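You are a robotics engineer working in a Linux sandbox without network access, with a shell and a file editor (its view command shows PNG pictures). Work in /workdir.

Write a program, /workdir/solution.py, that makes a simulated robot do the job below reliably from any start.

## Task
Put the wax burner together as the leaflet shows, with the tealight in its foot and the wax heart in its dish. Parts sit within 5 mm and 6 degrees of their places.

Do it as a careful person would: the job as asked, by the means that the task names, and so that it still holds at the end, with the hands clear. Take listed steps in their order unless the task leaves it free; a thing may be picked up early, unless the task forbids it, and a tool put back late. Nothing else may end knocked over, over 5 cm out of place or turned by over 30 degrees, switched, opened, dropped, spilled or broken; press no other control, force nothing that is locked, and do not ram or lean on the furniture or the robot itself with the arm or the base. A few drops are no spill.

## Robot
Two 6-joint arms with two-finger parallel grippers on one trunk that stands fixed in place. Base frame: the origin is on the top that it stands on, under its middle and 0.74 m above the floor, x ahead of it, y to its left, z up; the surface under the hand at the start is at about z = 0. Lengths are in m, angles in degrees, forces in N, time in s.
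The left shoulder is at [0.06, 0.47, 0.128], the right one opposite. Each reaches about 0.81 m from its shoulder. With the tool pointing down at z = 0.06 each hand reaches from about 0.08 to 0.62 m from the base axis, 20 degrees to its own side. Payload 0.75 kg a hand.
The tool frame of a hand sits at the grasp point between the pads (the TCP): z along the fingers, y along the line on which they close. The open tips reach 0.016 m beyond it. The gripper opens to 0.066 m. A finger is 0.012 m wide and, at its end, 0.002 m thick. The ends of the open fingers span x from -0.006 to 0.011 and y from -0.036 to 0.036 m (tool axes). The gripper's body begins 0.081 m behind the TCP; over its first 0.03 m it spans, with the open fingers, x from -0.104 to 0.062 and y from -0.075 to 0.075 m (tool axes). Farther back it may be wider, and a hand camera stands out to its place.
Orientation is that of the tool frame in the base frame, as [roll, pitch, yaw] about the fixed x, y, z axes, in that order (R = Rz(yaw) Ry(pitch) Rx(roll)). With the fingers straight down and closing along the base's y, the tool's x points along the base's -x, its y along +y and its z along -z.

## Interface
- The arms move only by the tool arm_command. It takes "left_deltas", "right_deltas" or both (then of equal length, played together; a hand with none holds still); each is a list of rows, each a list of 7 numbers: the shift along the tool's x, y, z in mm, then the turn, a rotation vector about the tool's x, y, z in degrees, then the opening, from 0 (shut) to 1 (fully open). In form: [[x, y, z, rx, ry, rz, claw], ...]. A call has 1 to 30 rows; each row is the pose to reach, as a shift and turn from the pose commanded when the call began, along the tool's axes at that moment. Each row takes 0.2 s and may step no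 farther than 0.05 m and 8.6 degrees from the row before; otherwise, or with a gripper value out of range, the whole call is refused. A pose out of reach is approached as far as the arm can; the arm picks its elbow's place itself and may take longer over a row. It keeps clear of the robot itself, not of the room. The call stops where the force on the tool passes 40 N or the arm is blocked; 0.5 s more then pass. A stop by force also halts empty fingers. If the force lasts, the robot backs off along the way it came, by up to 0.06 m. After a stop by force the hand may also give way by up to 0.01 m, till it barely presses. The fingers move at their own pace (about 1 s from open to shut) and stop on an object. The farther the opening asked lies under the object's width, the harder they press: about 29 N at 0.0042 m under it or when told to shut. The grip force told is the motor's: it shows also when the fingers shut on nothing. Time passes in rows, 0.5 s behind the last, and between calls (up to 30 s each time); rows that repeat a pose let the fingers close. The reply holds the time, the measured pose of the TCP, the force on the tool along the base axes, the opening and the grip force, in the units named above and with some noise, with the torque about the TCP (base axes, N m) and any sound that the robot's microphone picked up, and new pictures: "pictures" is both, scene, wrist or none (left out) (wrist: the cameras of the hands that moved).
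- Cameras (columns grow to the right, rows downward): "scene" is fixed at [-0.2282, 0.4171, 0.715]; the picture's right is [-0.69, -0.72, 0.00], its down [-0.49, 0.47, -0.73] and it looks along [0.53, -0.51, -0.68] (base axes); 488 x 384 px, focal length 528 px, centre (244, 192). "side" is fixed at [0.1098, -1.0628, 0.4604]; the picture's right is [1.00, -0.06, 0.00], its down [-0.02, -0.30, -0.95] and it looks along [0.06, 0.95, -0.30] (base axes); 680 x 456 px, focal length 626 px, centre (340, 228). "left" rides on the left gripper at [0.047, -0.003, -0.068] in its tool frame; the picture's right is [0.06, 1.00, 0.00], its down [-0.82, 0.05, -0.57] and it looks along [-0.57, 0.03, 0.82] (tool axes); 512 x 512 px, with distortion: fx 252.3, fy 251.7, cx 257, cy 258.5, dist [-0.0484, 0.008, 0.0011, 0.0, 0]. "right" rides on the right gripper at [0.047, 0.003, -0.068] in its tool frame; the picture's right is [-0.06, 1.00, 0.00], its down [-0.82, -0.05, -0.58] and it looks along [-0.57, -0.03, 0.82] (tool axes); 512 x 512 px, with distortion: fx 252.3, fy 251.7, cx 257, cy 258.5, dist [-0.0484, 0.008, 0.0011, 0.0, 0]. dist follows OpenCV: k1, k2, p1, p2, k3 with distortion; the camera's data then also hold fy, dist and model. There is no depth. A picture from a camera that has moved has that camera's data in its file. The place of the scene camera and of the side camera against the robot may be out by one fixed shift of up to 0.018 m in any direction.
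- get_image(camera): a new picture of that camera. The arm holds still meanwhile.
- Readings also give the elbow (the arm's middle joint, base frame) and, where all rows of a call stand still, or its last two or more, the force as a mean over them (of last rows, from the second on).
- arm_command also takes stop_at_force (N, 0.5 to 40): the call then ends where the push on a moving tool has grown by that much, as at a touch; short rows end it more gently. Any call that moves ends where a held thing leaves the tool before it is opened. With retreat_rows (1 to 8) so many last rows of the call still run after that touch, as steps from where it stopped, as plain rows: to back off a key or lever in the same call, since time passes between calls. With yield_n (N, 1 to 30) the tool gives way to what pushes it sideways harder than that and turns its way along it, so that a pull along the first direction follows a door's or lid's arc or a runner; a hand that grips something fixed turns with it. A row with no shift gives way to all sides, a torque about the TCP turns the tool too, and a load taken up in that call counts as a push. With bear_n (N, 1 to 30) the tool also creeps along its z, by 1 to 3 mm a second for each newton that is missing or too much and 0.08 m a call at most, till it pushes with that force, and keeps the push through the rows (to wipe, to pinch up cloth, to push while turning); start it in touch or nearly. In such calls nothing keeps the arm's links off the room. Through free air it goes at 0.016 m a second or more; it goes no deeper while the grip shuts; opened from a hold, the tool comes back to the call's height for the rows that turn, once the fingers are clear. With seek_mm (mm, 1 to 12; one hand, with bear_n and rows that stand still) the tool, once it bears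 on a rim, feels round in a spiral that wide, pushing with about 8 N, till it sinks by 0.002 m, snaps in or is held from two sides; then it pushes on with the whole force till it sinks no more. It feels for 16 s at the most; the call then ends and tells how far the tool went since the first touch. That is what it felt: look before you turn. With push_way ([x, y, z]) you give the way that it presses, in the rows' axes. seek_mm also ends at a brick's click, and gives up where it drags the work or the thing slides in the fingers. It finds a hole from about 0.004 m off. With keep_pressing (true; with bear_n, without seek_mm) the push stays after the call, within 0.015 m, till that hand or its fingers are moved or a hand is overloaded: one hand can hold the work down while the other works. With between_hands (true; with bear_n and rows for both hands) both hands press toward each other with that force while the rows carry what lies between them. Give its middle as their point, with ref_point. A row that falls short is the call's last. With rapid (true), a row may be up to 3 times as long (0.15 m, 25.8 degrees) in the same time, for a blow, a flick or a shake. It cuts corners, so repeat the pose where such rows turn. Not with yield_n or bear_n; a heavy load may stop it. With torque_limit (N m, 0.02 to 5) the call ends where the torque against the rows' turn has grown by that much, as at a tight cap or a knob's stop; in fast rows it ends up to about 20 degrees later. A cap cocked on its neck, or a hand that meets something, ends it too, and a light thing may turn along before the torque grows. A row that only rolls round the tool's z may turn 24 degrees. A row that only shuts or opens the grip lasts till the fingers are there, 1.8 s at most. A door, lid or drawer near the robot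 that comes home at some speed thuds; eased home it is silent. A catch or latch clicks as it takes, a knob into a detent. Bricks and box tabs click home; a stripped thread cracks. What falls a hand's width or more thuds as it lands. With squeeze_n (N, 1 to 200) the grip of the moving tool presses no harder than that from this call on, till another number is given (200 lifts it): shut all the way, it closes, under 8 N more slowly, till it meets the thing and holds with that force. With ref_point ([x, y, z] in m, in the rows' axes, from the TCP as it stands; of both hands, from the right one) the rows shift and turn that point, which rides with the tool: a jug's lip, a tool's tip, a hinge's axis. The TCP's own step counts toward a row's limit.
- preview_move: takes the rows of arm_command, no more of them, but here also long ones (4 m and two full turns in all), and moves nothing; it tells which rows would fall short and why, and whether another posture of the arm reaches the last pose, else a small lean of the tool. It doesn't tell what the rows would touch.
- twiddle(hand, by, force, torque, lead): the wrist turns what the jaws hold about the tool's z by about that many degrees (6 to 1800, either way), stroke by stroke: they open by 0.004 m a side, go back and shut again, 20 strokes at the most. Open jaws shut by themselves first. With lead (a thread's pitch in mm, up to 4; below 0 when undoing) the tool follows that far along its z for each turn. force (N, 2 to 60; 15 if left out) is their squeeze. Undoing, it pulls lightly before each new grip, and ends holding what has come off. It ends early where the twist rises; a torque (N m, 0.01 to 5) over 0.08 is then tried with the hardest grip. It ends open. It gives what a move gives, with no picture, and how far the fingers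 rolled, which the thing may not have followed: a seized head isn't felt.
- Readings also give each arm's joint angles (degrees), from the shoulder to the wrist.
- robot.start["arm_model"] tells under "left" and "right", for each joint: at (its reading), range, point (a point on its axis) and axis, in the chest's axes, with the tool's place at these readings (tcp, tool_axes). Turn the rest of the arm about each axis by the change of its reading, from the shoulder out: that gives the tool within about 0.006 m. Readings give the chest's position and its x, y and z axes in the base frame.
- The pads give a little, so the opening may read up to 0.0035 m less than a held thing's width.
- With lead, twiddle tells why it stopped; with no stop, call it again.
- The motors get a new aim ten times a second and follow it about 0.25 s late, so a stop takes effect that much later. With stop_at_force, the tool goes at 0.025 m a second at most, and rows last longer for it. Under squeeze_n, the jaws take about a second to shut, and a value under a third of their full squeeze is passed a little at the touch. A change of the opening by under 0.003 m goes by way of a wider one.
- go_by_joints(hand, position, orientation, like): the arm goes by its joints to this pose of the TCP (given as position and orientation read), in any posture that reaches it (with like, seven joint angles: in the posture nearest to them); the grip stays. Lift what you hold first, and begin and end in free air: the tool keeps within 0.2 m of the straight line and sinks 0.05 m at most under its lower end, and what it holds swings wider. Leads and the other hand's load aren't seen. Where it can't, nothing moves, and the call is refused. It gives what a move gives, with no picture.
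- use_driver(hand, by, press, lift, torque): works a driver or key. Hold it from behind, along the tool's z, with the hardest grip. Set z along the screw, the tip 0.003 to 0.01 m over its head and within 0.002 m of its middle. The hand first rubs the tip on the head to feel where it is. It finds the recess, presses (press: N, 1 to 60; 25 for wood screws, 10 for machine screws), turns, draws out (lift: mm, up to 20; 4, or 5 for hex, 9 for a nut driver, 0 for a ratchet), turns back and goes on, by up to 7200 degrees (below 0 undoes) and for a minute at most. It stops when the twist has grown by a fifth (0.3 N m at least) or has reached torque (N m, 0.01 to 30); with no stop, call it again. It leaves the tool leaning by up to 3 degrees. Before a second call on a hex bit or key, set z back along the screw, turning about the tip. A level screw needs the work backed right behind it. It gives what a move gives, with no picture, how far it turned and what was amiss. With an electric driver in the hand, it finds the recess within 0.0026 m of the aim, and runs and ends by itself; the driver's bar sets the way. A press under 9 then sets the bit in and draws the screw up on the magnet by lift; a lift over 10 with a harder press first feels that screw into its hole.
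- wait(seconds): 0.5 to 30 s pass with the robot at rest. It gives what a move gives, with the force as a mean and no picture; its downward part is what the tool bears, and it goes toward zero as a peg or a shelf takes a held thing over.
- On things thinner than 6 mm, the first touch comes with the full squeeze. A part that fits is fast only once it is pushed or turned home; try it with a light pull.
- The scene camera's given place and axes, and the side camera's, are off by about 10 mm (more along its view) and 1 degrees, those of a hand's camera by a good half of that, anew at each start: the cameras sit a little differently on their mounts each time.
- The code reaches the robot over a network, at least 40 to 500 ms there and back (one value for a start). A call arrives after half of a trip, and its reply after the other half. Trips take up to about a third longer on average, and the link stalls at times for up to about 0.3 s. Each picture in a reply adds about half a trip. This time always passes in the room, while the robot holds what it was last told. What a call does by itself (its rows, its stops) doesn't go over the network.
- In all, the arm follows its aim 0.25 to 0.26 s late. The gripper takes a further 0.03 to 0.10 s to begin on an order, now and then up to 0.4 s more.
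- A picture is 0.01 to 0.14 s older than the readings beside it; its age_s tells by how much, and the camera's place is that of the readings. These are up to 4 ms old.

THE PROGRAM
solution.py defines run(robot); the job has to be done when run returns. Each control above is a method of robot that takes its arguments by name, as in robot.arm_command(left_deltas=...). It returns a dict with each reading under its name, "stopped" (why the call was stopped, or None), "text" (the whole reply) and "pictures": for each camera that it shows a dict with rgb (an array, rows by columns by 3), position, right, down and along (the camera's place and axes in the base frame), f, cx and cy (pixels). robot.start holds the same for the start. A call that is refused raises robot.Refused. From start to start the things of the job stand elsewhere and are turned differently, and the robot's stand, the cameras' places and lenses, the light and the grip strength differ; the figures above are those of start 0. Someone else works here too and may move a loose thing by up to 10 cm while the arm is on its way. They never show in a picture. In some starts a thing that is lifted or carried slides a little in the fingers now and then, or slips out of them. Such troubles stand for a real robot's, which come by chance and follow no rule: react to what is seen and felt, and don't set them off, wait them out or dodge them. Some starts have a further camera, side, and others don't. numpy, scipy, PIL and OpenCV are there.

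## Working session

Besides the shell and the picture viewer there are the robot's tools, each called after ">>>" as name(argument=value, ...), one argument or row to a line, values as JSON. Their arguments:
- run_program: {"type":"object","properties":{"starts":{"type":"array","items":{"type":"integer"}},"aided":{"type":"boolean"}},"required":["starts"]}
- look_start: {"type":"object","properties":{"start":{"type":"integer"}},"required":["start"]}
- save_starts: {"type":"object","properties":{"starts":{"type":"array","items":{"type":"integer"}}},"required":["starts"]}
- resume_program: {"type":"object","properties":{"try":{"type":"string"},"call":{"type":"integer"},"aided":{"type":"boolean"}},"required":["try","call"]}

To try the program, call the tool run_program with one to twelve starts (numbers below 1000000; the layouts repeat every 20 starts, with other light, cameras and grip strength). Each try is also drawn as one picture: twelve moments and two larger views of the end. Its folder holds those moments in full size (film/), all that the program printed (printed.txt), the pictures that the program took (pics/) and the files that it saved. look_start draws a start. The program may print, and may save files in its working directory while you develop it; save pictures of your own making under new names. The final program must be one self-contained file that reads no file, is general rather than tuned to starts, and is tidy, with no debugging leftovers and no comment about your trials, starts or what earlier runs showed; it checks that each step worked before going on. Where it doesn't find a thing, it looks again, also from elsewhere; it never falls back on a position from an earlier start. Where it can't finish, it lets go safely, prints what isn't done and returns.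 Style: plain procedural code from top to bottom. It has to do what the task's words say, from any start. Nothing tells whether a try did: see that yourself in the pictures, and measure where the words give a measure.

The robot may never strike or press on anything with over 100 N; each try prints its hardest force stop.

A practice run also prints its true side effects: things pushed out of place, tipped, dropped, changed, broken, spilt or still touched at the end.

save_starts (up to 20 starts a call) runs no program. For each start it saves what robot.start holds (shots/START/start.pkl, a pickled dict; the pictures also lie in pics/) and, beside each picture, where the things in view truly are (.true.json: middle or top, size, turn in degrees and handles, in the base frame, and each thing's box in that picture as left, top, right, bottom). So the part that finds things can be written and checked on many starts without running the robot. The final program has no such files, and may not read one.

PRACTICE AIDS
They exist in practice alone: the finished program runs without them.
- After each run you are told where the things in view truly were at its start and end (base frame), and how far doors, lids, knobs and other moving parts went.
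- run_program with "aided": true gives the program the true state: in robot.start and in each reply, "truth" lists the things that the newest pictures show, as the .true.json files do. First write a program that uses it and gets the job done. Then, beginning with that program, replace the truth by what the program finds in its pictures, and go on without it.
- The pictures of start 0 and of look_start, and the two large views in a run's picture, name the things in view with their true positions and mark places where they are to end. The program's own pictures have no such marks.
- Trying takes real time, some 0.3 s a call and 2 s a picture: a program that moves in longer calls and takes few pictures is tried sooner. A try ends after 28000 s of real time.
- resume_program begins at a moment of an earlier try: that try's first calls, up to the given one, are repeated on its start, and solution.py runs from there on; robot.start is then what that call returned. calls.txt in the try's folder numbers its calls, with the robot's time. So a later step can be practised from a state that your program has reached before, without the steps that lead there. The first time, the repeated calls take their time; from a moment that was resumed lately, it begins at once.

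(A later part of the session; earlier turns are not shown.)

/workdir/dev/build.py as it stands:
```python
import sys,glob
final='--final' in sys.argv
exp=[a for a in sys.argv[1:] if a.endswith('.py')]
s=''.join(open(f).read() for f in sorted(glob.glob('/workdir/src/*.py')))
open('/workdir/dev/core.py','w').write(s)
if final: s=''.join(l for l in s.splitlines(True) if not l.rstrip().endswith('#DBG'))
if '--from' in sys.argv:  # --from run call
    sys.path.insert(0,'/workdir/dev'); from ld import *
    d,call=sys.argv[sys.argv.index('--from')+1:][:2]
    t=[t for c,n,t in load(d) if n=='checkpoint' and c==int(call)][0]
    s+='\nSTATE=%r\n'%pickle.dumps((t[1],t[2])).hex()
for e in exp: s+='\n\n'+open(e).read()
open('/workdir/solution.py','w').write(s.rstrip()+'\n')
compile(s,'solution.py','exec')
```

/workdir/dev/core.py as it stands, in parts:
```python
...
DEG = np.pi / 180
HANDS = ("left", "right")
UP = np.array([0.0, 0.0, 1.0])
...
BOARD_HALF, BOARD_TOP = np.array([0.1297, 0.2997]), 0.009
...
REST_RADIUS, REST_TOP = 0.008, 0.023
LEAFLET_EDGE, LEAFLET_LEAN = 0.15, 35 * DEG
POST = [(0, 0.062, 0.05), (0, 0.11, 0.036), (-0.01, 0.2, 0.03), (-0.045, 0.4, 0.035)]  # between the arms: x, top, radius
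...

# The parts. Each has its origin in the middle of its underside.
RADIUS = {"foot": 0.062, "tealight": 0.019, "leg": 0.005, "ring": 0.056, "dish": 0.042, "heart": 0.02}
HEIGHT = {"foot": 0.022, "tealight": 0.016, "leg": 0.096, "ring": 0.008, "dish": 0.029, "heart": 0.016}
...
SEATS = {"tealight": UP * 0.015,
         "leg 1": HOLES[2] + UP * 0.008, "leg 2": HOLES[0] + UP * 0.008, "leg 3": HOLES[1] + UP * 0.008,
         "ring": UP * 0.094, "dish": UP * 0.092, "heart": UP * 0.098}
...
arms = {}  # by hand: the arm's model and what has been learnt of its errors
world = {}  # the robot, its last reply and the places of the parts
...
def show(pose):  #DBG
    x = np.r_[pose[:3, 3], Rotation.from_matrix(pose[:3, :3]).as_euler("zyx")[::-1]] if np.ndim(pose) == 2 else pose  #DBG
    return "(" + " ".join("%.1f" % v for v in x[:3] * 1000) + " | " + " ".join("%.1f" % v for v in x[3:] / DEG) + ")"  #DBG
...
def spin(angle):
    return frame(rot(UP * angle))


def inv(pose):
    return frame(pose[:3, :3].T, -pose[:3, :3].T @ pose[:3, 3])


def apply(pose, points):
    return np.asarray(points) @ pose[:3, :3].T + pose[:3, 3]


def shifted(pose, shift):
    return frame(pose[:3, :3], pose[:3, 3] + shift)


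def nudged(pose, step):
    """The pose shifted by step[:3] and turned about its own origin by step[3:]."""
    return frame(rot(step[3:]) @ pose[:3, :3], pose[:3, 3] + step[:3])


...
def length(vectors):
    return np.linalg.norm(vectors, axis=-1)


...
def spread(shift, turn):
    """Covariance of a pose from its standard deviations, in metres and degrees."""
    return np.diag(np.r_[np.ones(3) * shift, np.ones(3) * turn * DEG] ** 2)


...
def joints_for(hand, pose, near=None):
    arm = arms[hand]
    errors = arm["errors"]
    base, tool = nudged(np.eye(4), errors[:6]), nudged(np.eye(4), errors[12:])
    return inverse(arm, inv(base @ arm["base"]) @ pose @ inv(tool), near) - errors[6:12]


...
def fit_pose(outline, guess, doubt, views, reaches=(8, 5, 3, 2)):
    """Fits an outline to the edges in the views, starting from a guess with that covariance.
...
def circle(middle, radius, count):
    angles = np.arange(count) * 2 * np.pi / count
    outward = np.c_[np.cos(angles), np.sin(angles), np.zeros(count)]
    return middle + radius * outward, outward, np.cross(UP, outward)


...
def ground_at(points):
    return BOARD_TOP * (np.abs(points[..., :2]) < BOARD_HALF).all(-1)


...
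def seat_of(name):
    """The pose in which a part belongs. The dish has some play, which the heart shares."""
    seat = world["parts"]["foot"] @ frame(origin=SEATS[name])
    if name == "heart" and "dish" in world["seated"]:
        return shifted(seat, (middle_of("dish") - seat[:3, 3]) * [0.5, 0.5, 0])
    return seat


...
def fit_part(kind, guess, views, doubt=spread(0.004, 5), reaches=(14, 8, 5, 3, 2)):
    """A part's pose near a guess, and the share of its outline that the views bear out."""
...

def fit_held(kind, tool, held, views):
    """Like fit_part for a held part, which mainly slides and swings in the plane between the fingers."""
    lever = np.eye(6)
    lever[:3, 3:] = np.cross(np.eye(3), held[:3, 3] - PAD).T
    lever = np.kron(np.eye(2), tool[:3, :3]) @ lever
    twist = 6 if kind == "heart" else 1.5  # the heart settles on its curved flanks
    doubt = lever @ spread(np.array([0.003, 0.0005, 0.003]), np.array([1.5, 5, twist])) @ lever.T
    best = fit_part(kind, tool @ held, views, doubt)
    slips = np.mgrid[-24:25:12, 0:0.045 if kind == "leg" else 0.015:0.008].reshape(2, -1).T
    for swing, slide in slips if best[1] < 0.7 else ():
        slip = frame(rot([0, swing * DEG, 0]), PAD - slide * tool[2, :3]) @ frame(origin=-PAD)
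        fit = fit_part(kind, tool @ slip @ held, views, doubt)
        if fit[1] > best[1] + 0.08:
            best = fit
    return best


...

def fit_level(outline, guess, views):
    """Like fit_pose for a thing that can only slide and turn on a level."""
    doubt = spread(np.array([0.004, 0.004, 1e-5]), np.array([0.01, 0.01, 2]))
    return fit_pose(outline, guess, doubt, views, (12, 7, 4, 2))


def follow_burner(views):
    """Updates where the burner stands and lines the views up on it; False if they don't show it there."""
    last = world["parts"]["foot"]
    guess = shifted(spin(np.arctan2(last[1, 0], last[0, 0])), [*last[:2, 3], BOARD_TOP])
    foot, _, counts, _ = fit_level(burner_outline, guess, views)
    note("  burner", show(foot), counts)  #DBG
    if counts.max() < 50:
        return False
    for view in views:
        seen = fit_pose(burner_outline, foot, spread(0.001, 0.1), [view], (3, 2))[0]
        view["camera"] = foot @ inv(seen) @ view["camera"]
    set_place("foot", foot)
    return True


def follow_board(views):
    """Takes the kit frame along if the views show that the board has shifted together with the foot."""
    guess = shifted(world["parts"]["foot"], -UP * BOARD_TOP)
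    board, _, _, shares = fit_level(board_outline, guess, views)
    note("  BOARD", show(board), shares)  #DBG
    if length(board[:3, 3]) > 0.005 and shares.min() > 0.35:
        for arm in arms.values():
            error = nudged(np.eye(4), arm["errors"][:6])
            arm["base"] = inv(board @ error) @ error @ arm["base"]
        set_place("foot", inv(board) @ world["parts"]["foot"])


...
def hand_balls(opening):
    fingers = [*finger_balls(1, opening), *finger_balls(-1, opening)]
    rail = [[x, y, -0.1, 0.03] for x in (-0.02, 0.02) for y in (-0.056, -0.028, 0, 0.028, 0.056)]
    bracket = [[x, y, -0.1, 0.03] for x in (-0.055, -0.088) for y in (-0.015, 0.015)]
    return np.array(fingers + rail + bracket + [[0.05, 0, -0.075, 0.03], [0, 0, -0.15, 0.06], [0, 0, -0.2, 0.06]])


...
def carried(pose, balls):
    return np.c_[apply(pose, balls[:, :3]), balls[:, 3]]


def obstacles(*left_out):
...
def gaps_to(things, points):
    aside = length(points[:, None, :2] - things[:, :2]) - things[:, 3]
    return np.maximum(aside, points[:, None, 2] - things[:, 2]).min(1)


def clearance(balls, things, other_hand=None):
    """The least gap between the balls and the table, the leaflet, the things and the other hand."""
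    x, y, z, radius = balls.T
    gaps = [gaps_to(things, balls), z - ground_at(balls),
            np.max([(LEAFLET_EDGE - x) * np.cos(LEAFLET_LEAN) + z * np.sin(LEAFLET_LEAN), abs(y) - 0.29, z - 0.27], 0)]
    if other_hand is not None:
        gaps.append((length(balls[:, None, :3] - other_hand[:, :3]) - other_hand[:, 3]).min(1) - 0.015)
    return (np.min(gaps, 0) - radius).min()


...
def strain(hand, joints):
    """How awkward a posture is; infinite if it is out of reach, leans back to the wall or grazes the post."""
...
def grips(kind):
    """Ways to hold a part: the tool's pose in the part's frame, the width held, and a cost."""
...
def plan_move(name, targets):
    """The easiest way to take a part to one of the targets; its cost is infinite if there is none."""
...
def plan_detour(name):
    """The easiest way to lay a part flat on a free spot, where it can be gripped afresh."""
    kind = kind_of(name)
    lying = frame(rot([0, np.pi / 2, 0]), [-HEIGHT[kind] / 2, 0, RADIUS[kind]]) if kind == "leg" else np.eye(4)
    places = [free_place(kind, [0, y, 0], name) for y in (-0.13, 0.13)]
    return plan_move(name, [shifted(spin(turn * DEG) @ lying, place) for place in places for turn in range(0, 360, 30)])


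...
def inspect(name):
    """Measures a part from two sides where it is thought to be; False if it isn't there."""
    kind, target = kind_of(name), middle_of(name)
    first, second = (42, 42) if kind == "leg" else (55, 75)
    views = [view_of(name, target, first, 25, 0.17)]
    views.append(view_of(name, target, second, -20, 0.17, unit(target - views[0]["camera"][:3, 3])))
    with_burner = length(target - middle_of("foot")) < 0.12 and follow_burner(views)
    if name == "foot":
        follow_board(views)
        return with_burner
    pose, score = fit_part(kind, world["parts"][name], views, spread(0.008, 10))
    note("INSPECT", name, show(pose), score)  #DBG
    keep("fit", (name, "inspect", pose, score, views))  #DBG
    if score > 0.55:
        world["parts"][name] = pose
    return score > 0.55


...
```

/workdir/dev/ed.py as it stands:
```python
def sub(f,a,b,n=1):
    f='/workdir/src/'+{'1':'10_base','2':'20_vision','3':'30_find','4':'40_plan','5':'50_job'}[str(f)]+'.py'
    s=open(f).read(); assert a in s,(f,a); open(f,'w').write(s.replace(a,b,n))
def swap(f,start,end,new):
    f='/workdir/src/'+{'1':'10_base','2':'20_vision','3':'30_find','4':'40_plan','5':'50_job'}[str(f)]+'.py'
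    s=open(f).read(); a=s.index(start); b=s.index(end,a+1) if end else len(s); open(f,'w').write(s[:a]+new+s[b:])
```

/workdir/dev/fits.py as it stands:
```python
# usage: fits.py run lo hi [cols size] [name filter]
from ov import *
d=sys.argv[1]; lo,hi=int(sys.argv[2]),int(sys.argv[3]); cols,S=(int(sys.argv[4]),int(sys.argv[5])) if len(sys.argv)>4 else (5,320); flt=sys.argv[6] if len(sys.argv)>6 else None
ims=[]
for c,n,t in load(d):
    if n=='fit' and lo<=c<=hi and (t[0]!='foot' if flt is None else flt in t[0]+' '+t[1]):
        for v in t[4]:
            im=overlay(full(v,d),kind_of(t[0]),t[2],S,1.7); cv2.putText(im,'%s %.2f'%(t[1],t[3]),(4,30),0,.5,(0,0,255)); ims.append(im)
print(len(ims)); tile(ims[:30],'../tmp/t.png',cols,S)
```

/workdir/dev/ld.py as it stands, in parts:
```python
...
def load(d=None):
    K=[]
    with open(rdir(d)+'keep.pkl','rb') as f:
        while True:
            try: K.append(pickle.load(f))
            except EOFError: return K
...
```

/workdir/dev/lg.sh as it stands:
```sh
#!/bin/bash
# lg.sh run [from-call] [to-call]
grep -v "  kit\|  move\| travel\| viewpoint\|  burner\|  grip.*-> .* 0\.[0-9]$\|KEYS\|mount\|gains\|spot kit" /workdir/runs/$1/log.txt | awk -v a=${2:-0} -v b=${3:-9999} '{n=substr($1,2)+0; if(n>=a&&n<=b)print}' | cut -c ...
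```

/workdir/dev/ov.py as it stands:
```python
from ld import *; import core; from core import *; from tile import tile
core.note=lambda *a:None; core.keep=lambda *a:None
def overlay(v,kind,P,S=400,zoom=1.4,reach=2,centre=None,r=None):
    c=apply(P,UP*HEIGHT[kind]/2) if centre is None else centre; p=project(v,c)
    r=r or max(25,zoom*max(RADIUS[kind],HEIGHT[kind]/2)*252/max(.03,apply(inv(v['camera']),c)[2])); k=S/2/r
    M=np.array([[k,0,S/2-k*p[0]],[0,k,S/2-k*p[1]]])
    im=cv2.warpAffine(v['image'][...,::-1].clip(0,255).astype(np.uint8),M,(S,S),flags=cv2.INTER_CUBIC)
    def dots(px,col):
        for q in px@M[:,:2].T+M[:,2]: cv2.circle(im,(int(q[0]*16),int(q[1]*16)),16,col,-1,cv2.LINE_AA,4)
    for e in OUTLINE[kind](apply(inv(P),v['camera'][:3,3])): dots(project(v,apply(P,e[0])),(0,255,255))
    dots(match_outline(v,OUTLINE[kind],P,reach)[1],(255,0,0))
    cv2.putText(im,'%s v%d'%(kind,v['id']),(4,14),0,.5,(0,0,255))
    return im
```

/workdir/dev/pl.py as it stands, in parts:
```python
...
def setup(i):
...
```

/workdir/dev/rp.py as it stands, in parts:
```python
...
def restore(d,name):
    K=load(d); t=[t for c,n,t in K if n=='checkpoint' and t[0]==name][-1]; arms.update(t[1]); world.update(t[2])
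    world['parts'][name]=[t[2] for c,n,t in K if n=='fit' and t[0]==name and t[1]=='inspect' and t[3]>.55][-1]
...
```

>>> run_program(
  starts=[503,518,604,710,212,205],
  aided=true,
)

```text
start 503: the program ran to its end; ended at 810 s after 275 calls; force stops 0; side effects: none; picture: runs/018_start503/film.png
truly, at the start (base frame, m): white tealight middle [0.347, -0.008, 0.017], turned 43.0 degrees; brass leg middle [0.153, 0.17, 0.058], turned -90.0 degrees; brass leg middle [0.153, 0.225, 0.058], turned -90.0 degrees; brass leg middle [0.153, 0.28, 0.058], turned -90.0 degrees; wooden ring middle [0.273, 0.225, 0.027], turned -60.0 degrees; green wax dish middle [0.279, -0.211, 0.024], turned 71.0 degrees; large pink wax heart middle [0.087, -0.184, 0.015], turned 44.0 degrees; wax burner leaflet middle [0.483, 0.04, 0.133], turned -90.0 degrees; burner foot middle [0.223, 0.04, 0.02], turned -90.0 degrees; wax burner board middle [0.223, 0.04, 0.013], turned -90.0 degrees
truly, at the end (base frame, m): white tealight middle [0.223, 0.04, 0.032], turned 59.0 degrees; brass leg middle [0.2, 0.001, 0.065], turned -89.0 degrees; brass leg middle [0.269, 0.04, 0.065], turned -75.0 degrees; brass leg middle [0.2, 0.08, 0.065], turned -105.0 degrees; wooden ring middle [0.223, 0.04, 0.107], turned -90.0 degrees; green wax dish middle [0.223, 0.04, 0.116], turned 90.0 degrees; large pink wax heart middle [0.223, 0.041, 0.115], turned -89.0 degrees; burner foot middle [0.223, 0.04, 0.02], turned -90.0 degrees; wax burner leaflet middle [0.483, 0.04, 0.133], turned -90.0 degrees; wax burner board middle [0.223, 0.04, 0.013], turned -90.0 degrees
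The wax burner is put together.

start 518: the program ran to its end; ended at 703 s after 280 calls; force stops 0; side effects: none; picture: runs/018_start518/film.png
truly, at the start (base frame, m): white tealight middle [0.203, -0.095, 0.017], turned 176.0 degrees; brass leg middle [0.253, 0.07, 0.058], turned -90.0 degrees; brass leg middle [0.253, 0.125, 0.058], turned -90.0 degrees; brass leg middle [0.253, 0.18, 0.058], turned -90.0 degrees; wooden ring middle [0.373, 0.125, 0.027], turned -60.0 degrees; green wax dish middle [0.415, -0.193, 0.024], turned 96.0 degrees; large pink wax heart middle [0.426, -0.105, 0.017], turned -157.0 degrees; burner foot middle [0.323, -0.06, 0.02], turned -90.0 degrees; wax burner board middle [0.323, -0.06, 0.013], turned -90.0 degrees; wax burner leaflet middle [0.578, -0.074, 0.133], turned -90.0 degrees
truly, at the end (base frame, m): white tealight middle [0.323, -0.059, 0.032], turned 177.0 degrees; brass leg middle [0.301, -0.1, 0.065], turned -105.0 degrees; brass leg middle [0.369, -0.059, 0.065], turned -134.0 degrees; brass leg middle [0.3, -0.02, 0.065], turned -89.0 degrees; wooden ring middle [0.324, -0.059, 0.107], turned 151.0 degrees; green wax dish middle [0.324, -0.059, 0.116], turned 121.0 degrees; large pink wax heart middle [0.324, -0.06, 0.115], turned -89.0 degrees; burner foot middle [0.323, -0.06, 0.02], turned -90.0 degrees; wax burner board middle [0.323, -0.06, 0.013], turned -90.0 degrees; wax burner leaflet middle [0.578, -0.074, 0.133], turned -90.0 degrees
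The wax burner is put together.

start 604: the program ran to its end; ended at 1363 s after 473 calls; force stops 0; side effects: none; picture: runs/018_start604/film.png
truly, at the start (base frame, m): white tealight middle [0.285, -0.136, 0.017], turned 89.0 degrees; brass leg middle [0.203, 0.12, 0.058], turned -90.0 degrees; brass leg middle [0.203, 0.175, 0.058], turned -90.0 degrees; brass leg middle [0.203, 0.23, 0.058], turned -90.0 degrees; wooden ring middle [0.323, 0.175, 0.027], turned -60.0 degrees; green wax dish middle [0.284, -0.215, 0.024], turned 175.0 degrees; large pink wax heart middle [0.409, -0.09, 0.015], turned -97.0 degrees; burner foot middle [0.273, -0.01, 0.02], turned -90.0 degrees; wax burner board middle [0.273, -0.01, 0.013], turned -90.0 degrees; wax burner leaflet middle [0.533, -0.01, 0.133], turned -90.0 degrees
truly, at the end (base frame, m): white tealight middle [0.272, -0.046, 0.032], turned 90.0 degrees; brass leg middle [0.25, -0.087, 0.065], turned -103.0 degrees; brass leg middle [0.247, -0.008, 0.065], turned -103.0 degrees; brass leg middle [0.318, -0.045, 0.065], turned -88.0 degrees; wooden ring middle [0.272, -0.047, 0.107], turned 152.0 degrees; green wax dish middle [0.273, -0.047, 0.116], turned -170.0 degrees; large pink wax heart middle [0.417, -0.114, 0.013], turned -69.0 degrees; burner foot middle [0.272, -0.047, 0.02], turned -88.0 degrees; wax burner board middle [0.272, -0.047, 0.013], turned -88.0 degrees; wax burner leaflet middle [0.533, -0.01, 0.133], turned -90.0 degrees
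Not put in place: heart

start 710: the program ran to its end; ended at 872 s after 282 calls; force stops 0; side effects: none; picture: runs/018_start710/film.png
truly, at the start (base frame, m): white tealight middle [0.192, -0.09, 0.017], turned 60.0 degrees; brass leg middle [0.153, 0.22, 0.058], turned -90.0 degrees; brass leg middle [0.153, 0.275, 0.058], turned -90.0 degrees; brass leg middle [0.153, 0.33, 0.058], turned -90.0 degrees; wooden ring middle [0.273, 0.275, 0.027], turned -60.0 degrees; green wax dish middle [0.084, -0.191, 0.022], turned -97.0 degrees; large pink wax heart middle [0.272, -0.178, 0.017], turned -53.0 degrees; wax burner leaflet middle [0.474, 0.031, 0.133], turned -88.0 degrees; burner foot middle [0.223, 0.09, 0.02], turned -90.0 degrees; wax burner board middle [0.223, 0.09, 0.013], turned -90.0 degrees
truly, at the end (base frame, m): white tealight middle [0.208, 0.07, 0.032], turned 69.0 degrees; brass leg middle [0.192, 0.026, 0.065], turned -83.0 degrees; brass leg middle [0.254, 0.077, 0.065], turned -80.0 degrees; brass leg middle [0.179, 0.105, 0.065], turned -96.0 degrees; wooden ring middle [0.208, 0.07, 0.107], turned -81.0 degrees; green wax dish middle [0.209, 0.07, 0.116], turned -143.0 degrees; large pink wax heart middle [0.208, 0.068, 0.115], turned -80.0 degrees; wax burner board middle [0.223, 0.09, 0.013], turned -90.0 degrees; burner foot middle [0.209, 0.07, 0.02], turned -81.0 degrees; wax burner leaflet middle [0.474, 0.031, 0.133], turned -88.0 degrees
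The wax burner is put together.

start 212: the program ran to its end; ended at 911 s after 331 calls; force stops 0; side effects: none; picture: runs/018_start212/film.png
truly, at the start (base frame, m): white tealight middle [0.397, -0.073, 0.017], turned -89.0 degrees; brass leg middle [0.203, 0.12, 0.058], turned -90.0 degrees; brass leg middle [0.203, 0.175, 0.058], turned -90.0 degrees; brass leg middle [0.203, 0.23, 0.058], turned -90.0 degrees; wooden ring middle [0.323, 0.175, 0.027], turned -60.0 degrees; green wax dish middle [0.353, -0.187, 0.024], turned 28.0 degrees; large pink wax heart middle [0.197, -0.146, 0.017], turned 135.0 degrees; burner foot middle [0.273, -0.01, 0.02], turned -90.0 degrees; wax burner board middle [0.273, -0.01, 0.013], turned -90.0 degrees; wax burner leaflet middle [0.533, -0.01, 0.133], turned -90.0 degrees
truly, at the end (base frame, m): white tealight middle [0.272, -0.01, 0.032], turned -90.0 degrees; brass leg middle [0.25, -0.05, 0.065], turned -90.0 degrees; brass leg middle [0.319, -0.01, 0.065], turned -100.0 degrees; brass leg middle [0.25, 0.03, 0.065], turned -99.0 degrees; wooden ring middle [0.273, -0.01, 0.107], turned -90.0 degrees; green wax dish middle [0.273, -0.01, 0.116], turned 29.0 degrees; large pink wax heart middle [0.273, -0.01, 0.115], turned -91.0 degrees; burner foot middle [0.273, -0.01, 0.02], turned -90.0 degrees; wax burner board middle [0.273, -0.01, 0.013], turned -90.0 degrees; wax burner leaflet middle [0.533, -0.01, 0.133], turned -90.0 degrees
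The wax burner is put together.

start 205: the program ran to its end; ended at 983 s after 357 calls; force stops 0; side effects: none; picture: runs/018_start205/film.png
truly, at the start (base frame, m): white tealight middle [0.114, -0.245, 0.017], turned 1.0 degrees; brass leg middle [0.153, 0.17, 0.058], turned -90.0 degrees; brass leg middle [0.153, 0.225, 0.058], turned -90.0 degrees; brass leg middle [0.153, 0.28, 0.058], turned -90.0 degrees; wooden ring middle [0.273, 0.225, 0.027], turned -60.0 degrees; green wax dish middle [0.238, -0.194, 0.024], turned 150.0 degrees; large pink wax heart middle [0.112, -0.187, 0.017], turned -115.0 degrees; wax burner leaflet middle [0.473, 0.005, 0.133], turned -91.0 degrees; burner foot middle [0.223, 0.04, 0.02], turned -90.0 degrees; wax burner board middle [0.223, 0.04, 0.013], turned -90.0 degrees
truly, at the end (base frame, m): white tealight middle [0.223, 0.04, 0.032], turned 15.0 degrees; brass leg middle [0.2, 0.0, 0.065], turned -90.0 degrees; brass leg middle [0.269, 0.04, 0.065], turned -82.0 degrees; brass leg middle [0.2, 0.08, 0.065], turned -90.0 degrees; wooden ring middle [0.223, 0.04, 0.107], turned -90.0 degrees; green wax dish middle [0.223, 0.039, 0.116], turned 165.0 degrees; large pink wax heart middle [0.224, 0.039, 0.115], turned -90.0 degrees; burner foot middle [0.223, 0.04, 0.02], turned -90.0 degrees; wax burner board middle [0.223, 0.04, 0.013], turned -90.0 degrees; wax burner leaflet middle [0.473, 0.005, 0.133], turned -91.0 degrees
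The wax burner is put together.
```

```bash
cd /workdir/dev && grep -h "LOAD\|HIGHER" ../runs/018_start503/log.txt ../runs/018_start518/log.txt | cut -c1-120; grep -h "BOARD\|DRAG" ../runs/018_start604/log.txt ../runs/018_start710/log.txt | cut -c1-120; n=$(grep "CHECKPOINT heart" ../runs/018_start604/log.txt | sed 's/\[\([0-9]*\).*/\1/'); W=190 ./lg.sh 018_start604 $n 999 | grep -v "TRUE brass\|TRUE green\|TRUE wood\|TRUE white\|TRUE wax\|TRUE burner" | head -48
```

```text
[45]   LOAD tealight score 0.69 slid (-0.4 1.6 -0.4 | 3.7 1.2 0.3) w 36.9
[85] HIGHER 12.0
[89]   LOAD leg 1 score 0.93 slid (0.8 -1.4 -10.5 | -1.1 -0.6 0.0) w 8.7
[119] HIGHER 20.0
[123]   LOAD leg 2 score 0.93 slid (0.1 -0.8 -29.1 | -1.5 -0.2 -0.0) w 8.7
[155] HIGHER 28.0
[159]   LOAD leg 3 score 0.85 slid (1.1 -1.3 -31.5 | -1.5 -1.1 0.0) w 8.8
[192]   LOAD ring score 0.72 slid (0.4 -0.0 -3.0 | 1.2 -3.9 -1.1) w 20.9
[223]   LOAD dish score 0.8 slid (1.8 1.8 0.5 | -0.8 -1.7 -0.0) w 2.3
[256]   LOAD heart score 0.76 slid (0.5 -0.3 -0.2 | -0.6 -1.1 -2.6) w 30.8
[46]   LOAD tealight score 0.88 slid (-0.4 0.1 0.9 | 0.2 -0.2 0.0) w 36.6
[92] HIGHER 12.0
[96]   LOAD leg 1 score 0.8 slid (1.4 3.0 -10.8 | 2.9 -1.2 -0.0) w 8.7
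[128] HIGHER 20.0
[132]   LOAD leg 2 score 0.88 slid (0.2 0.1 -17.8 | -0.1 -0.7 0.0) w 8.7
[162] HIGHER 28.0
[166]   LOAD leg 3 score 0.86 slid (3.7 -3.5 -23.5 | -3.0 -3.1 0.3) w 9.0
[198]   LOAD ring score 0.62 slid (0.7 -0.1 -2.7 | -4.3 0.4 0.1) w 21.1
[230]   LOAD dish score 0.83 slid (3.3 1.6 0.7 | 1.2 -0.1 0.0) w 2.6
[262]   LOAD heart score 0.93 slid (0.1 -0.3 0.1 | -2.5 -0.9 0.5) w 34.2
[107] DRAG leg 3 [-10. -60.   0.]
[139]   BOARD (-0.0 0.3 0.0 | -0.0 0.0 0.1) [0.52 0.67]
[145]   BOARD (0.2 -39.4 -0.0 | -0.0 0.0 0.0) [0.64 0.62]
[160]   BOARD (0.9 6.0 -0.0 | 0.0 0.0 0.1) [0.54 0.5 ]
[171]   BOARD (-0.1 -0.2 -0.0 | 0.0 0.0 0.3) [0.63 0.49]
[209]   BOARD (2.4 -2.9 -0.0 | 0.0 0.0 -0.1) [0.4  0.63]
[281]   BOARD (0.8 -3.5 -0.0 | 0.0 0.0 0.1) [0.63 0.67]
[291]   BOARD (0.6 -2.5 -0.0 | 0.0 -0.0 -0.0) [0.95 0.68]
[373]   BOARD (0.7 -2.2 0.0 | 0.0 0.0 0.0) [0.37 0.91]
[388]   BOARD (0.5 -1.8 0.0 | 0.0 -0.0 0.1) [0.38 0.88]
[403]   BOARD (0.6 -1.8 0.0 | 0.0 -0.0 0.0) [0.36 0.9 ]
[418]   BOARD (0.7 -1.1 0.0 | 0.0 0.0 -0.0) [0.39 0.89]
[433]   BOARD (0.7 -0.4 0.0 | 0.0 0.0 -0.0) [0.39 0.88]
[448]   BOARD (0.6 -0.5 0.0 | 0.0 0.0 0.0) [0.39 0.9 ]
[463]   BOARD (0.8 -1.0 0.0 | 0.0 0.0 0.0) [0.38 0.88]
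[116] DRAG leg 1 [-20. -35.   0.]
[358] INSPECT dish (1.2 0.3 102.6 | 0.5 -0.1 45.2) 0.96
[358] SEATED? dish [0.99 0.05 1.59] 0.55 -0.0
[358] CHECKPOINT heart 994.9
[363] INSPECT heart (143.0 -68.9 2.1 | 2.5 -4.2 20.1) 0.6
[367] INSPECT heart (142.3 -70.1 2.3 | -2.6 1.8 17.5) 0.6
[373]   BOARD (0.7 -2.2 0.0 | 0.0 0.0 0.0) [0.37 0.91]
[377] INSPECT dish (1.4 -0.1 102.6 | 0.7 -0.1 45.2) 0.93
[377] SEATED? dish [1.11 0.13 1.59] 0.67 -0.0
[382] INSPECT heart (139.5 -69.9 6.1 | -9.3 24.3 21.2) 0.84
[388]   BOARD (0.5 -1.8 0.0 | 0.0 -0.0 0.1) [0.38 0.88]
[392] INSPECT dish (1.4 -0.0 102.6 | 0.6 0.0 45.2) 0.94
[392] SEATED? dish [1.02 0.13 1.55] 0.64 0.0
[397] INSPECT heart (139.5 -70.2 5.8 | -9.0 24.6 21.5) 0.83
[403]   BOARD (0.6 -1.8 0.0 | 0.0 -0.0 0.0) [0.36 0.9 ]
[407] INSPECT dish (1.3 -0.1 102.7 | 0.5 0.0 45.0) 0.93
[407] SEATED? dish [1.   0.07 1.66] 0.54 -0.0
[412] INSPECT heart (139.4 -70.3 6.2 | -9.2 24.5 21.6) 0.83
[418]   BOARD (0.7 -1.1 0.0 | 0.0 0.0 -0.0) [0.39 0.89]
[422] INSPECT dish (1.3 0.2 102.6 | 0.7 -0.0 45.0) 0.93
[422] SEATED? dish [1.02 0.11 1.57] 0.66 0.0
[427] INSPECT heart (139.9 -69.8 5.0 | -8.8 24.5 21.8) 0.83
[433]   BOARD (0.7 -0.4 0.0 | 0.0 0.0 -0.0) [0.39 0.88]
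[437] INSPECT dish (1.3 0.4 102.5 | 0.6 -0.2 45.0) 0.93
[437] SEATED? dish [1.06 0.14 1.51] 0.65 -0.0
[442] INSPECT heart (140.0 -69.8 4.7 | -8.7 24.6 21.5) 0.83
[448]   BOARD (0.6 -0.5 0.0 | 0.0 0.0 0.0) [0.39 0.9 ]
[452] INSPECT dish (1.4 0.3 102.6 | 0.6 -0.1 45.2) 0.94
[452] SEATED? dish [1.06 0.13 1.55] 0.57 -0.0
[457] INSPECT heart (140.2 -70.3 4.4 | -8.7 24.6 21.3) 0.8
[463]   BOARD (0.8 -1.0 0.0 | 0.0 0.0 0.0) [0.38 0.88]
[467] INSPECT dish (1.4 0.3 102.6 | 0.5 -0.1 45.2) 0.93
[467] SEATED? dish [1.09 0.1  1.6 ] 0.56 -0.0
[472] INSPECT heart (140.3 -69.5 4.4 | -8.3 24.4 21.5) 0.78
[473] END ['tealight', 'leg 1', 'leg 2', 'leg 3', 'ring', 'dish'] 1362.9
```

```bash
cd /workdir/dev && cat rp.py pl.py; python3 - <<'E'
import json,glob
for i in range(20):
    f=sorted(glob.glob(f'/workdir/shots/{i}/pics/*scene*.true.json'))[0]
    d=json.load(open(f)); d=d if isinstance(d,list) else d.get('things',d)
    g={t['name']:t for t in d}
    k=g['burner foot']['centre']; L=g.get('wax burner leaflet')
    s=f"{i} kit {k[0]:.3f} {k[1]:.3f} leaflet {1000*(L['centre'][0]-k[0]):.0f} {1000*(L['centre'][1]-k[1]):.0f} yaw {L['yaw']} size {L.get('size')}"
    for n in ('white tealight','green wax dish','large pink wax heart'):
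        if n in g: s+=f" | {n.split()[-1][:3]} {1000*(g[n]['centre'][0]-k[0]):.0f} {1000*(g[n]['centre'][1]-k[1]):.0f} t{g[n].get('tilt')}"
    print(s)
E
```

```text
# rp.py name runs... : replan from the last inspected pose
from ov import *; import time
def restore(d,name):
    K=load(d); t=[t for c,n,t in K if n=='checkpoint' and t[0]==name][-1]; arms.update(t[1]); world.update(t[2])
    world['parts'][name]=[t[2] for c,n,t in K if n=='fit' and t[0]==name and t[1]=='inspect' and t[3]>.55][-1]
if __name__=='__main__':
  name=sys.argv[1]
  for d in sys.argv[2:]:
    restore(d,name); t0=time.time(); print(d,show(world['parts'][name]))
    for p in (plan_move(name,[seat_of(name)]),plan_detour(name)):
        print('  ',round(p['cost'],1),*((p['hand'],show(p['grip']),p['before'],*[(joints_for(p['hand'],p[k]@p['grip'])/DEG).round() for k in('source','target')]) if p['cost']<99 else ()),'%.0fs'%(time.time()-t0))
from ov import *; from truth import truth; import time
N={'white tealight':'tealight','green wax dish':'dish','large pink wax heart':'heart','wooden ring':'ring','burner foot':'foot'}
def setup(i):
    world['reply']=pickle.load(open(f'/workdir/shots/{i}/start.pkl','rb'))
    T=truth(i); F=np.array([t for t in T if t['name']=='wooden ring'][0]['centre'])-[.05,.185,.027]
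    for h in HANDS: set_up_arm(h); forget_errors(h,frame(origin=-F)); arms[h]['joints']=joints_for(h,lookout_pose(h,PARKED))
    world.update(seated=[],regripped=[],load=None)
    P=world['parts']={'foot':frame(origin=UP*.009),'ring':shifted(spin(30*DEG),[.05,.185,.023])}
    for k in range(3): P['leg %d'%(k+1)]=frame(origin=HOLDERS[k]+UP*.01)
    for t in T:
        k=N.get(t['name'])
        if k in('tealight','dish','heart'):
            c=np.array(t['centre'])-F; e=np.abs(c[:2])-BOARD_HALF; o=np.zeros(3); o[e.argmax()]=np.sign(c[e.argmax()])
            R=rot(np.cross(UP,o)*t['tilt']*DEG)@rot(UP*(t['yaw']+90)*DEG); P[k]=frame(R,c-R[:,2]*HEIGHT[k]/2)
    return P
def at(h,pose): arms[h]['joints']=joints_for(h,pose)
def cam(h,pose,t):
    d=t-(pose@arms[h]['mount'])[:3,3]; return '%d/%d/%d'%(np.arctan2(d[1],d[0])/DEG,np.arcsin(-unit(d)[2])/DEG,length(d)*100)
if __name__=='__main__':
  for i in map(int,sys.argv[1:]) if sys.argv[1:] else range(20):
    P=setup(i); out=[]; t0=time.time()
    for n in SEATS:
        tg=seat_of(n); p=plan_move(n,[tg])
        if p['cost']>6:
            q=plan_detour(n); out.append('[%.1f via %.1f %s]'%(p['cost'],q['cost'],(q['target'][:2,3]*1000).round()))
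            P[n]=q['target']; p=plan_move(n,[tg])
        h=p['hand']; at(h,shifted(p['target'],UP*(DEPTH[kind_of(n)]+.018))@p['grip']); del P[n]; t=tg[:3,3]+UP*DEPTH[kind_of(n)]
        out.append('%s:%s%.1f/%d<%s>'%(n[:3],h[0],p['cost'],180-tilt_of(p['grip'])/DEG+.5,cam(other(h),viewpoint(other(h),balls_of(h),n,t,30,0,.2)[1],t))); P[n]=tg; world['seated'].append(n); at(h,lookout_pose(h,PARKED))
    print(i,*out,'%.1fs'%(time.time()-t0))
0 kit 0.273 0.040 leaflet 258 9 yaw -91.0 size [0.42, 0.193, 0.265] | tea 7 -279 t0 | dis 16 -201 t0 | hea -110 -79 t0
1 kit 0.223 0.040 leaflet 260 0 yaw -90.0 size [0.42, 0.193, 0.265] | tea 120 64 t0 | dis 9 -307 t15 | hea -110 -256 t0
2 kit 0.223 0.090 leaflet 246 -57 yaw -90.0 size [0.42, 0.193, 0.265] | tea 29 -107 t0 | dis -7 -221 t0 | hea -99 -274 t0
3 kit 0.223 0.040 leaflet 260 0 yaw -90.0 size [0.42, 0.193, 0.265] | tea 124 -48 t0 | dis 56 -251 t0 | hea -136 -224 t23
4 kit 0.273 -0.010 leaflet 260 0 yaw -90.0 size [0.42, 0.193, 0.265] | tea 12 -126 t0 | dis 11 -205 t0 | hea 136 -80 t29
5 kit 0.223 0.040 leaflet 250 -35 yaw -91.0 size [0.42, 0.193, 0.265] | tea -109 -285 t0 | dis 15 -234 t0 | hea -111 -227 t0Traceback (most recent call last):
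  File "<stdin>", line 6, in <module>
KeyError: 'burner foot'
```

```bash
cd /workdir/dev && python3 fits.py 018_start604 360 400 3 420 heart >/dev/null 2>&1; ls -la ../tmp/t.png
```

```text
-rw-r--r-- 1 agent agent 1260294 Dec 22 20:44 ../tmp/t.png
```

View /workdir/tmp/t.png

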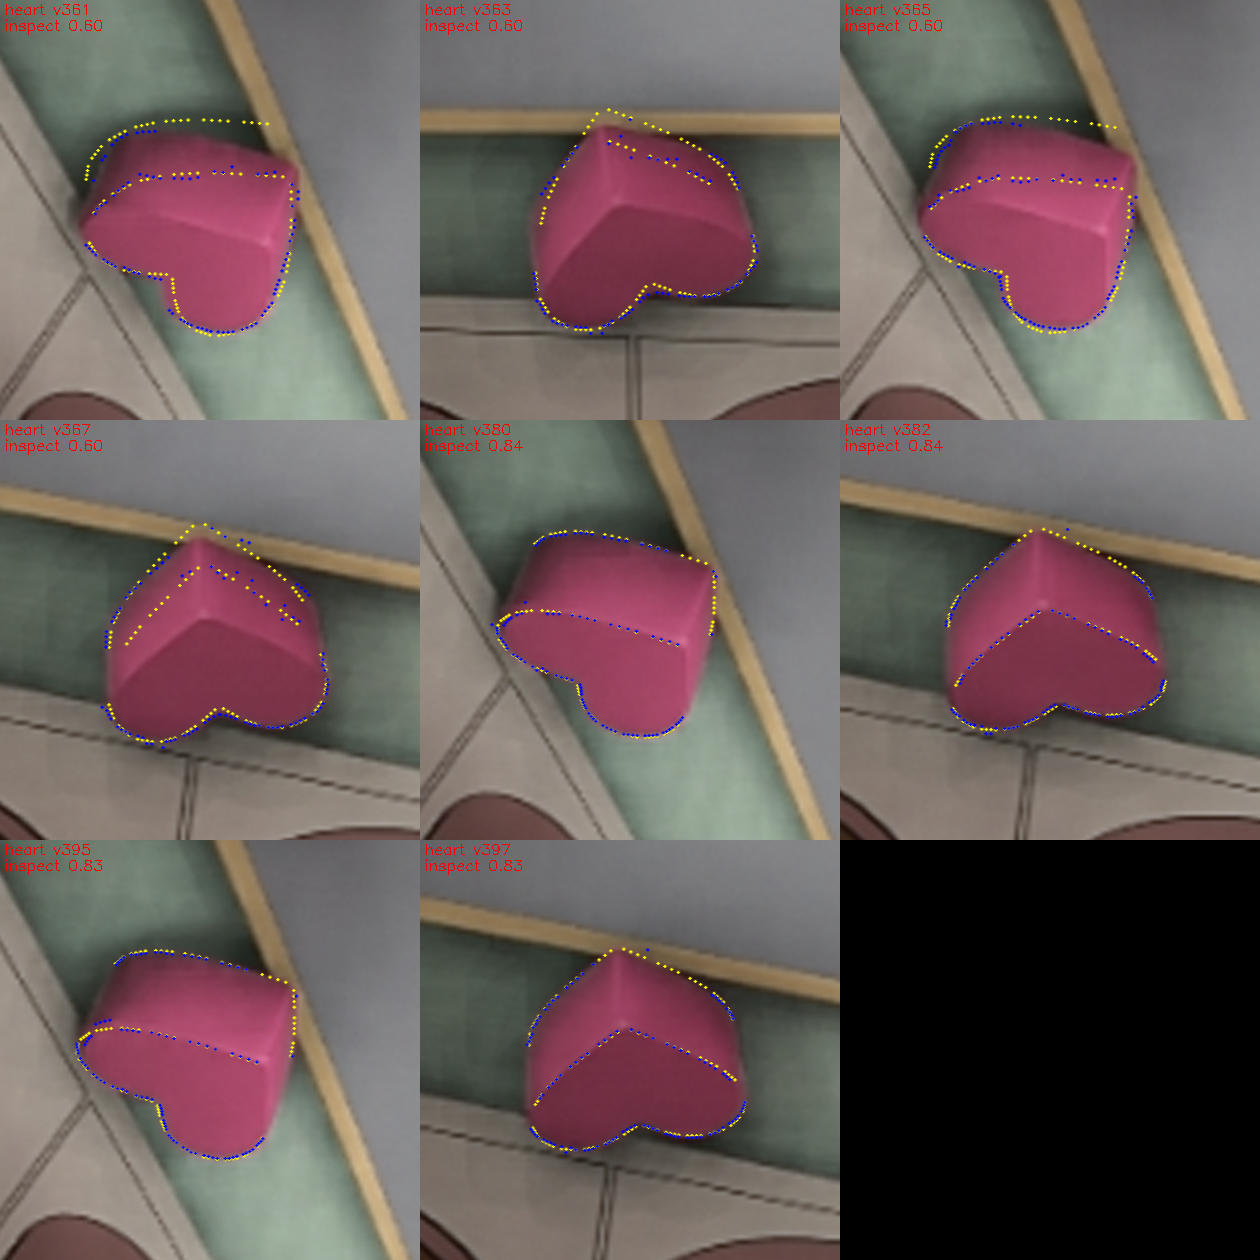

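```bash
cd /workdir/dev && export OMP_NUM_THREADS=1 && cat > /tmp/q.py <<'E'
import sys; sys.path.insert(0,'/workdir/dev')
from rp import *
restore('018_start604','heart'); P=world['parts']['heart']; things=obstacles('heart'); rows=[]
for grip,width,cost in grips('heart'):
  for hand in HANDS:
    tool=P@grip; s=strain(hand,joints_for(hand,tool))
    if s<np.inf:
        b=carried(tool,hand_balls(width+.008)); x,y,z,r=b.T
        g=[(gaps_to(things,b)-r).min(),(z-ground_at(b)-r).min(),((LEAFLET_EDGE-x)*np.cos(LEAFLET_LEAN)+z*np.sin(LEAFLET_LEAN)-r).min()]
        i=((LEAFLET_EDGE-x)*np.cos(LEAFLET_LEAN)+z*np.sin(LEAFLET_LEAN)-r).argmin()
        rows.append((-min(g),hand,show(grip),round(s,1),round(cost,1),(np.array(g)*1000).round(1),i))
for r in sorted(rows,key=lambda r:r[0])[:14]: print(*r[1:])
E
python3 /tmp/q.py
```

```text
right (-1.2 7.5 22.8 | 148.1 25.5 -124.6) 0.7 1.4 [-1.   1.5 -5.8] 1
right (-0.5 0.0 22.2 | -180.0 50.0 180.0) 0.3 2.2 [-3.1  5.9 -6.6] 29
right (1.2 0.0 22.8 | -180.0 40.0 180.0) 0.1 1.4 [ 9.6  6.3 -7. ] 29
right (-2.1 0.0 20.0 | 180.0 30.0 0.0) 1.5 1.4 [15.5  6.8 -7.2] 3
right (0.1 6.2 23.0 | 156.8 19.5 -127.9) 0.8 0.7 [ 13.6   1.8 -20.2] 69
right (-1.8 8.3 21.1 | 168.7 10.0 49.0) 1.9 0.4 [ -6.8   1.8 -20.8] 70
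left (-2.3 8.8 22.2 | 138.5 30.8 -120.1) 0.5 2.2 [-23.7   1.3  -5.4] 1
right (-2.3 8.8 22.2 | 138.5 30.8 -120.1) 0.7 2.2 [-23.7   1.3  -5.4] 1
right (3.1 0.0 23.0 | -180.0 30.0 180.0) 0.0 0.7 [ 24.9   6.8 -24. ] 68
right (-2.3 -8.8 22.2 | -138.5 30.8 120.1) 1.0 2.2 [ 67.    0.7 -24.7] 56
right (-1.2 -7.5 22.8 | -148.1 25.5 124.6) 0.5 1.4 [ 63.6   0.8 -29.8] 56
right (-3.4 10.0 20.0 | 156.8 19.5 52.1) 1.1 1.4 [-33.9   1.8  -6.1] 31
right (-3.4 -10.0 20.0 | -156.8 19.5 -52.1) 1.3 1.4 [ 63.2   1.1 -34.5] 65
right (0.1 -6.2 23.0 | -156.8 19.5 127.9) 0.3 0.7 [ 63.5   1.1 -36.1] 56
```

```bash
cd /workdir/dev && export OMP_NUM_THREADS=1 && cat > /tmp/e.py <<'E'
import sys; sys.path.insert(0,'/workdir/dev')
from ed import *
sub(4,'''    gaps = [gaps_to(things, balls), z - ground_at(balls),
            np.max([(LEAFLET_EDGE - x) * np.cos(LEAFLET_LEAN) + z * np.sin(LEAFLET_LEAN), abs(y) - 0.29, z - 0.27], 0)]
    if other_hand is not None:
        gaps.append((length(balls[:, None, :3] - other_hand[:, :3]) - other_hand[:, 3]).min(1) - 0.015)
    return (np.min(gaps, 0) - radius).min()
''','''    gaps = [gaps_to(things, balls), z - ground_at(balls)]
    if other_hand is not None:
        gaps.append((length(balls[:, None, :3] - other_hand[:, :3]) - other_hand[:, 3]).min(1) - 0.015)
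    in_front = (LEAFLET_EDGE - x) * np.cos(LEAFLET_LEAN) + z * np.sin(LEAFLET_LEAN)
    leaflet = (np.max([in_front, abs(y) - 0.29, z - 0.27], 0) - radius).min()
    leaflet = max(leaflet, leaflet / 5)  # it mostly stands farther off, so an overlap counts less
    return min((np.min(gaps, 0) - radius).min(), leaflet)
''')
sub(1,'LEAFLET_EDGE, LEAFLET_LEAN = 0.15, 35 * DEG','LEAFLET_EDGE, LEAFLET_LEAN = 0.15, 35 * DEG  # the nearest that it stands, and how far it leans back')
sub(3,'''def fit_held(''','''def fit_resting(kind, guess, views):
    """Like fit_part for a part at rest, which may lie aslant over an edge."""
    best = fit_part(kind, guess, views, spread(0.008, 10))
    for axis in circle(0 * UP, 1, 8)[0] if best[1] < 0.8 and kind != "leg" else ():
        fit = fit_part(kind, nudged(guess, np.r_[0, 0, 0, axis * 20 * DEG]), views, spread(0.008, 10))
        if fit[1] > best[1] + 0.05:
            best = fit
    return best


def fit_held(''')
sub(5,'''fit_part(kind, world["parts"][name], views, spread(0.008, 10))''','''fit_resting(kind, world["parts"][name], views)''')
sub(3,'''            arm["base"] = inv(board @ error) @ error @ arm["base"]
''','''            arm["base"] = inv(board @ error) @ error @ arm["base"]
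            arm["doubt"][:6, :6] += LEVEL_DOUBT
''')
swap(3,'def fit_level','def follow_burner','')
sub(3,'fit_level(burner_outline, guess, views)','fit_pose(burner_outline, guess, LEVEL_DOUBT, views, (12, 7, 4, 2))')
sub(3,'fit_level(board_outline, guess, views)','fit_pose(board_outline, guess, LEVEL_DOUBT, views, (12, 7, 4, 2))')
sub(1,'''
# The parts. Each''','''LEVEL_DOUBT = np.diag([0.004, 0.004, 1e-5, 1e-4, 1e-4, 2 * DEG]) ** 2  # of a thing that can only slide and turn

# The parts. Each''')
E
python3 /tmp/e.py; python3 build.py exp_drop.py
cat > cov.py <<'E'
# cov.py seed n : plans for parts moved by up to 10 cm
from pl import *
rng=np.random.default_rng(int(sys.argv[1])); bad=0; tot=0
for it in range(int(sys.argv[2])):
    i=int(rng.integers(20)); P=setup(i); n=['tealight','dish','heart'][it%3]
    for m in SEATS:
        if m==n: break
        P[m]=seat_of(m); world['seated'].append(m)
    while True:
        a=rng.uniform(0,7); c=(P[n][:3,3]+rng.uniform(.03,.1)*np.array([np.cos(a),np.sin(a),0]))*[1,1,0]; R=RADIUS[n]
        e=np.abs(c[:2])-BOARD_HALF
        if gaps_to(obstacles(n),c[None])[0]>R+.005 and c[0]+R<.16 and not 0<e.max()<R: break
    c[2]=ground_at(c); P[n]=shifted(spin(rng.uniform(0,7)),c); p=plan_move(n,[seat_of(n)]); tot+=1; q=p; s=show(P[n]); r=None
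    if p['cost']>6:
        q=plan_detour(n)
        if q['cost']+3<p['cost']: P[n]=q['target']; r=plan_move(n,[seat_of(n)])['cost']
    if min(p['cost'],q['cost'])>7 or (r or 0)>6: print(i,n,s,'robot xy',(apply(inv(arms['left']['base']),c)[:2]*1000).round(),round(p['cost'],1),round(q['cost'],1),r,flush=True)
print(tot)
E
(timeout 550 python3 cov.py 1 150 > /tmp/c1.txt 2>&1 &) ; timeout 550 python3 cov.py 2 150 > /tmp/c2.txt 2>&1; sleep 20; cat /tmp/c1.txt /tmp/c2.txt; python3 rp.py heart 018_start604
```

```text
8 heart (-119.0 -9.1 9.0 | -0.0 0.0 16.5) robot xy [104. -19.] inf inf None
8 heart (-106.3 37.5 9.0 | -0.0 0.0 -106.6) robot xy [117.  28.] inf inf None
150
150
018_start604 (140.3 -69.5 4.4 | -8.3 24.4 21.5)
   8.6 right (1.2 0.0 22.8 | -180.0 40.0 180.0) 0.055499999999999994 [ 47. -49.  77.  -8.  49.  29.] [ 79. -60.  82. -43.  66.  93.] 0s
   6.2 right (1.2 0.0 22.8 | -180.0 40.0 180.0) 0.055499999999999994 [ 47. -49.  77.  -8.  49.  29.] [  36.  -59.  102.   39.   70. -138.] 0s
```

```bash
cd /workdir/dev && python3 build.py
tail -5 ../solution.py
```

```text
        a, w = pickle.loads(bytes.fromhex(STATE)); arms.update(a); world.update(w); return True  #DBG
class suppress(suppress):  #DBG
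    def __exit__(self, kind, reason, trace):  #DBG
        if kind: note("STOP", kind.__name__, reason)  #DBG
        return super().__exit__(kind, reason, trace)  #DBG
```

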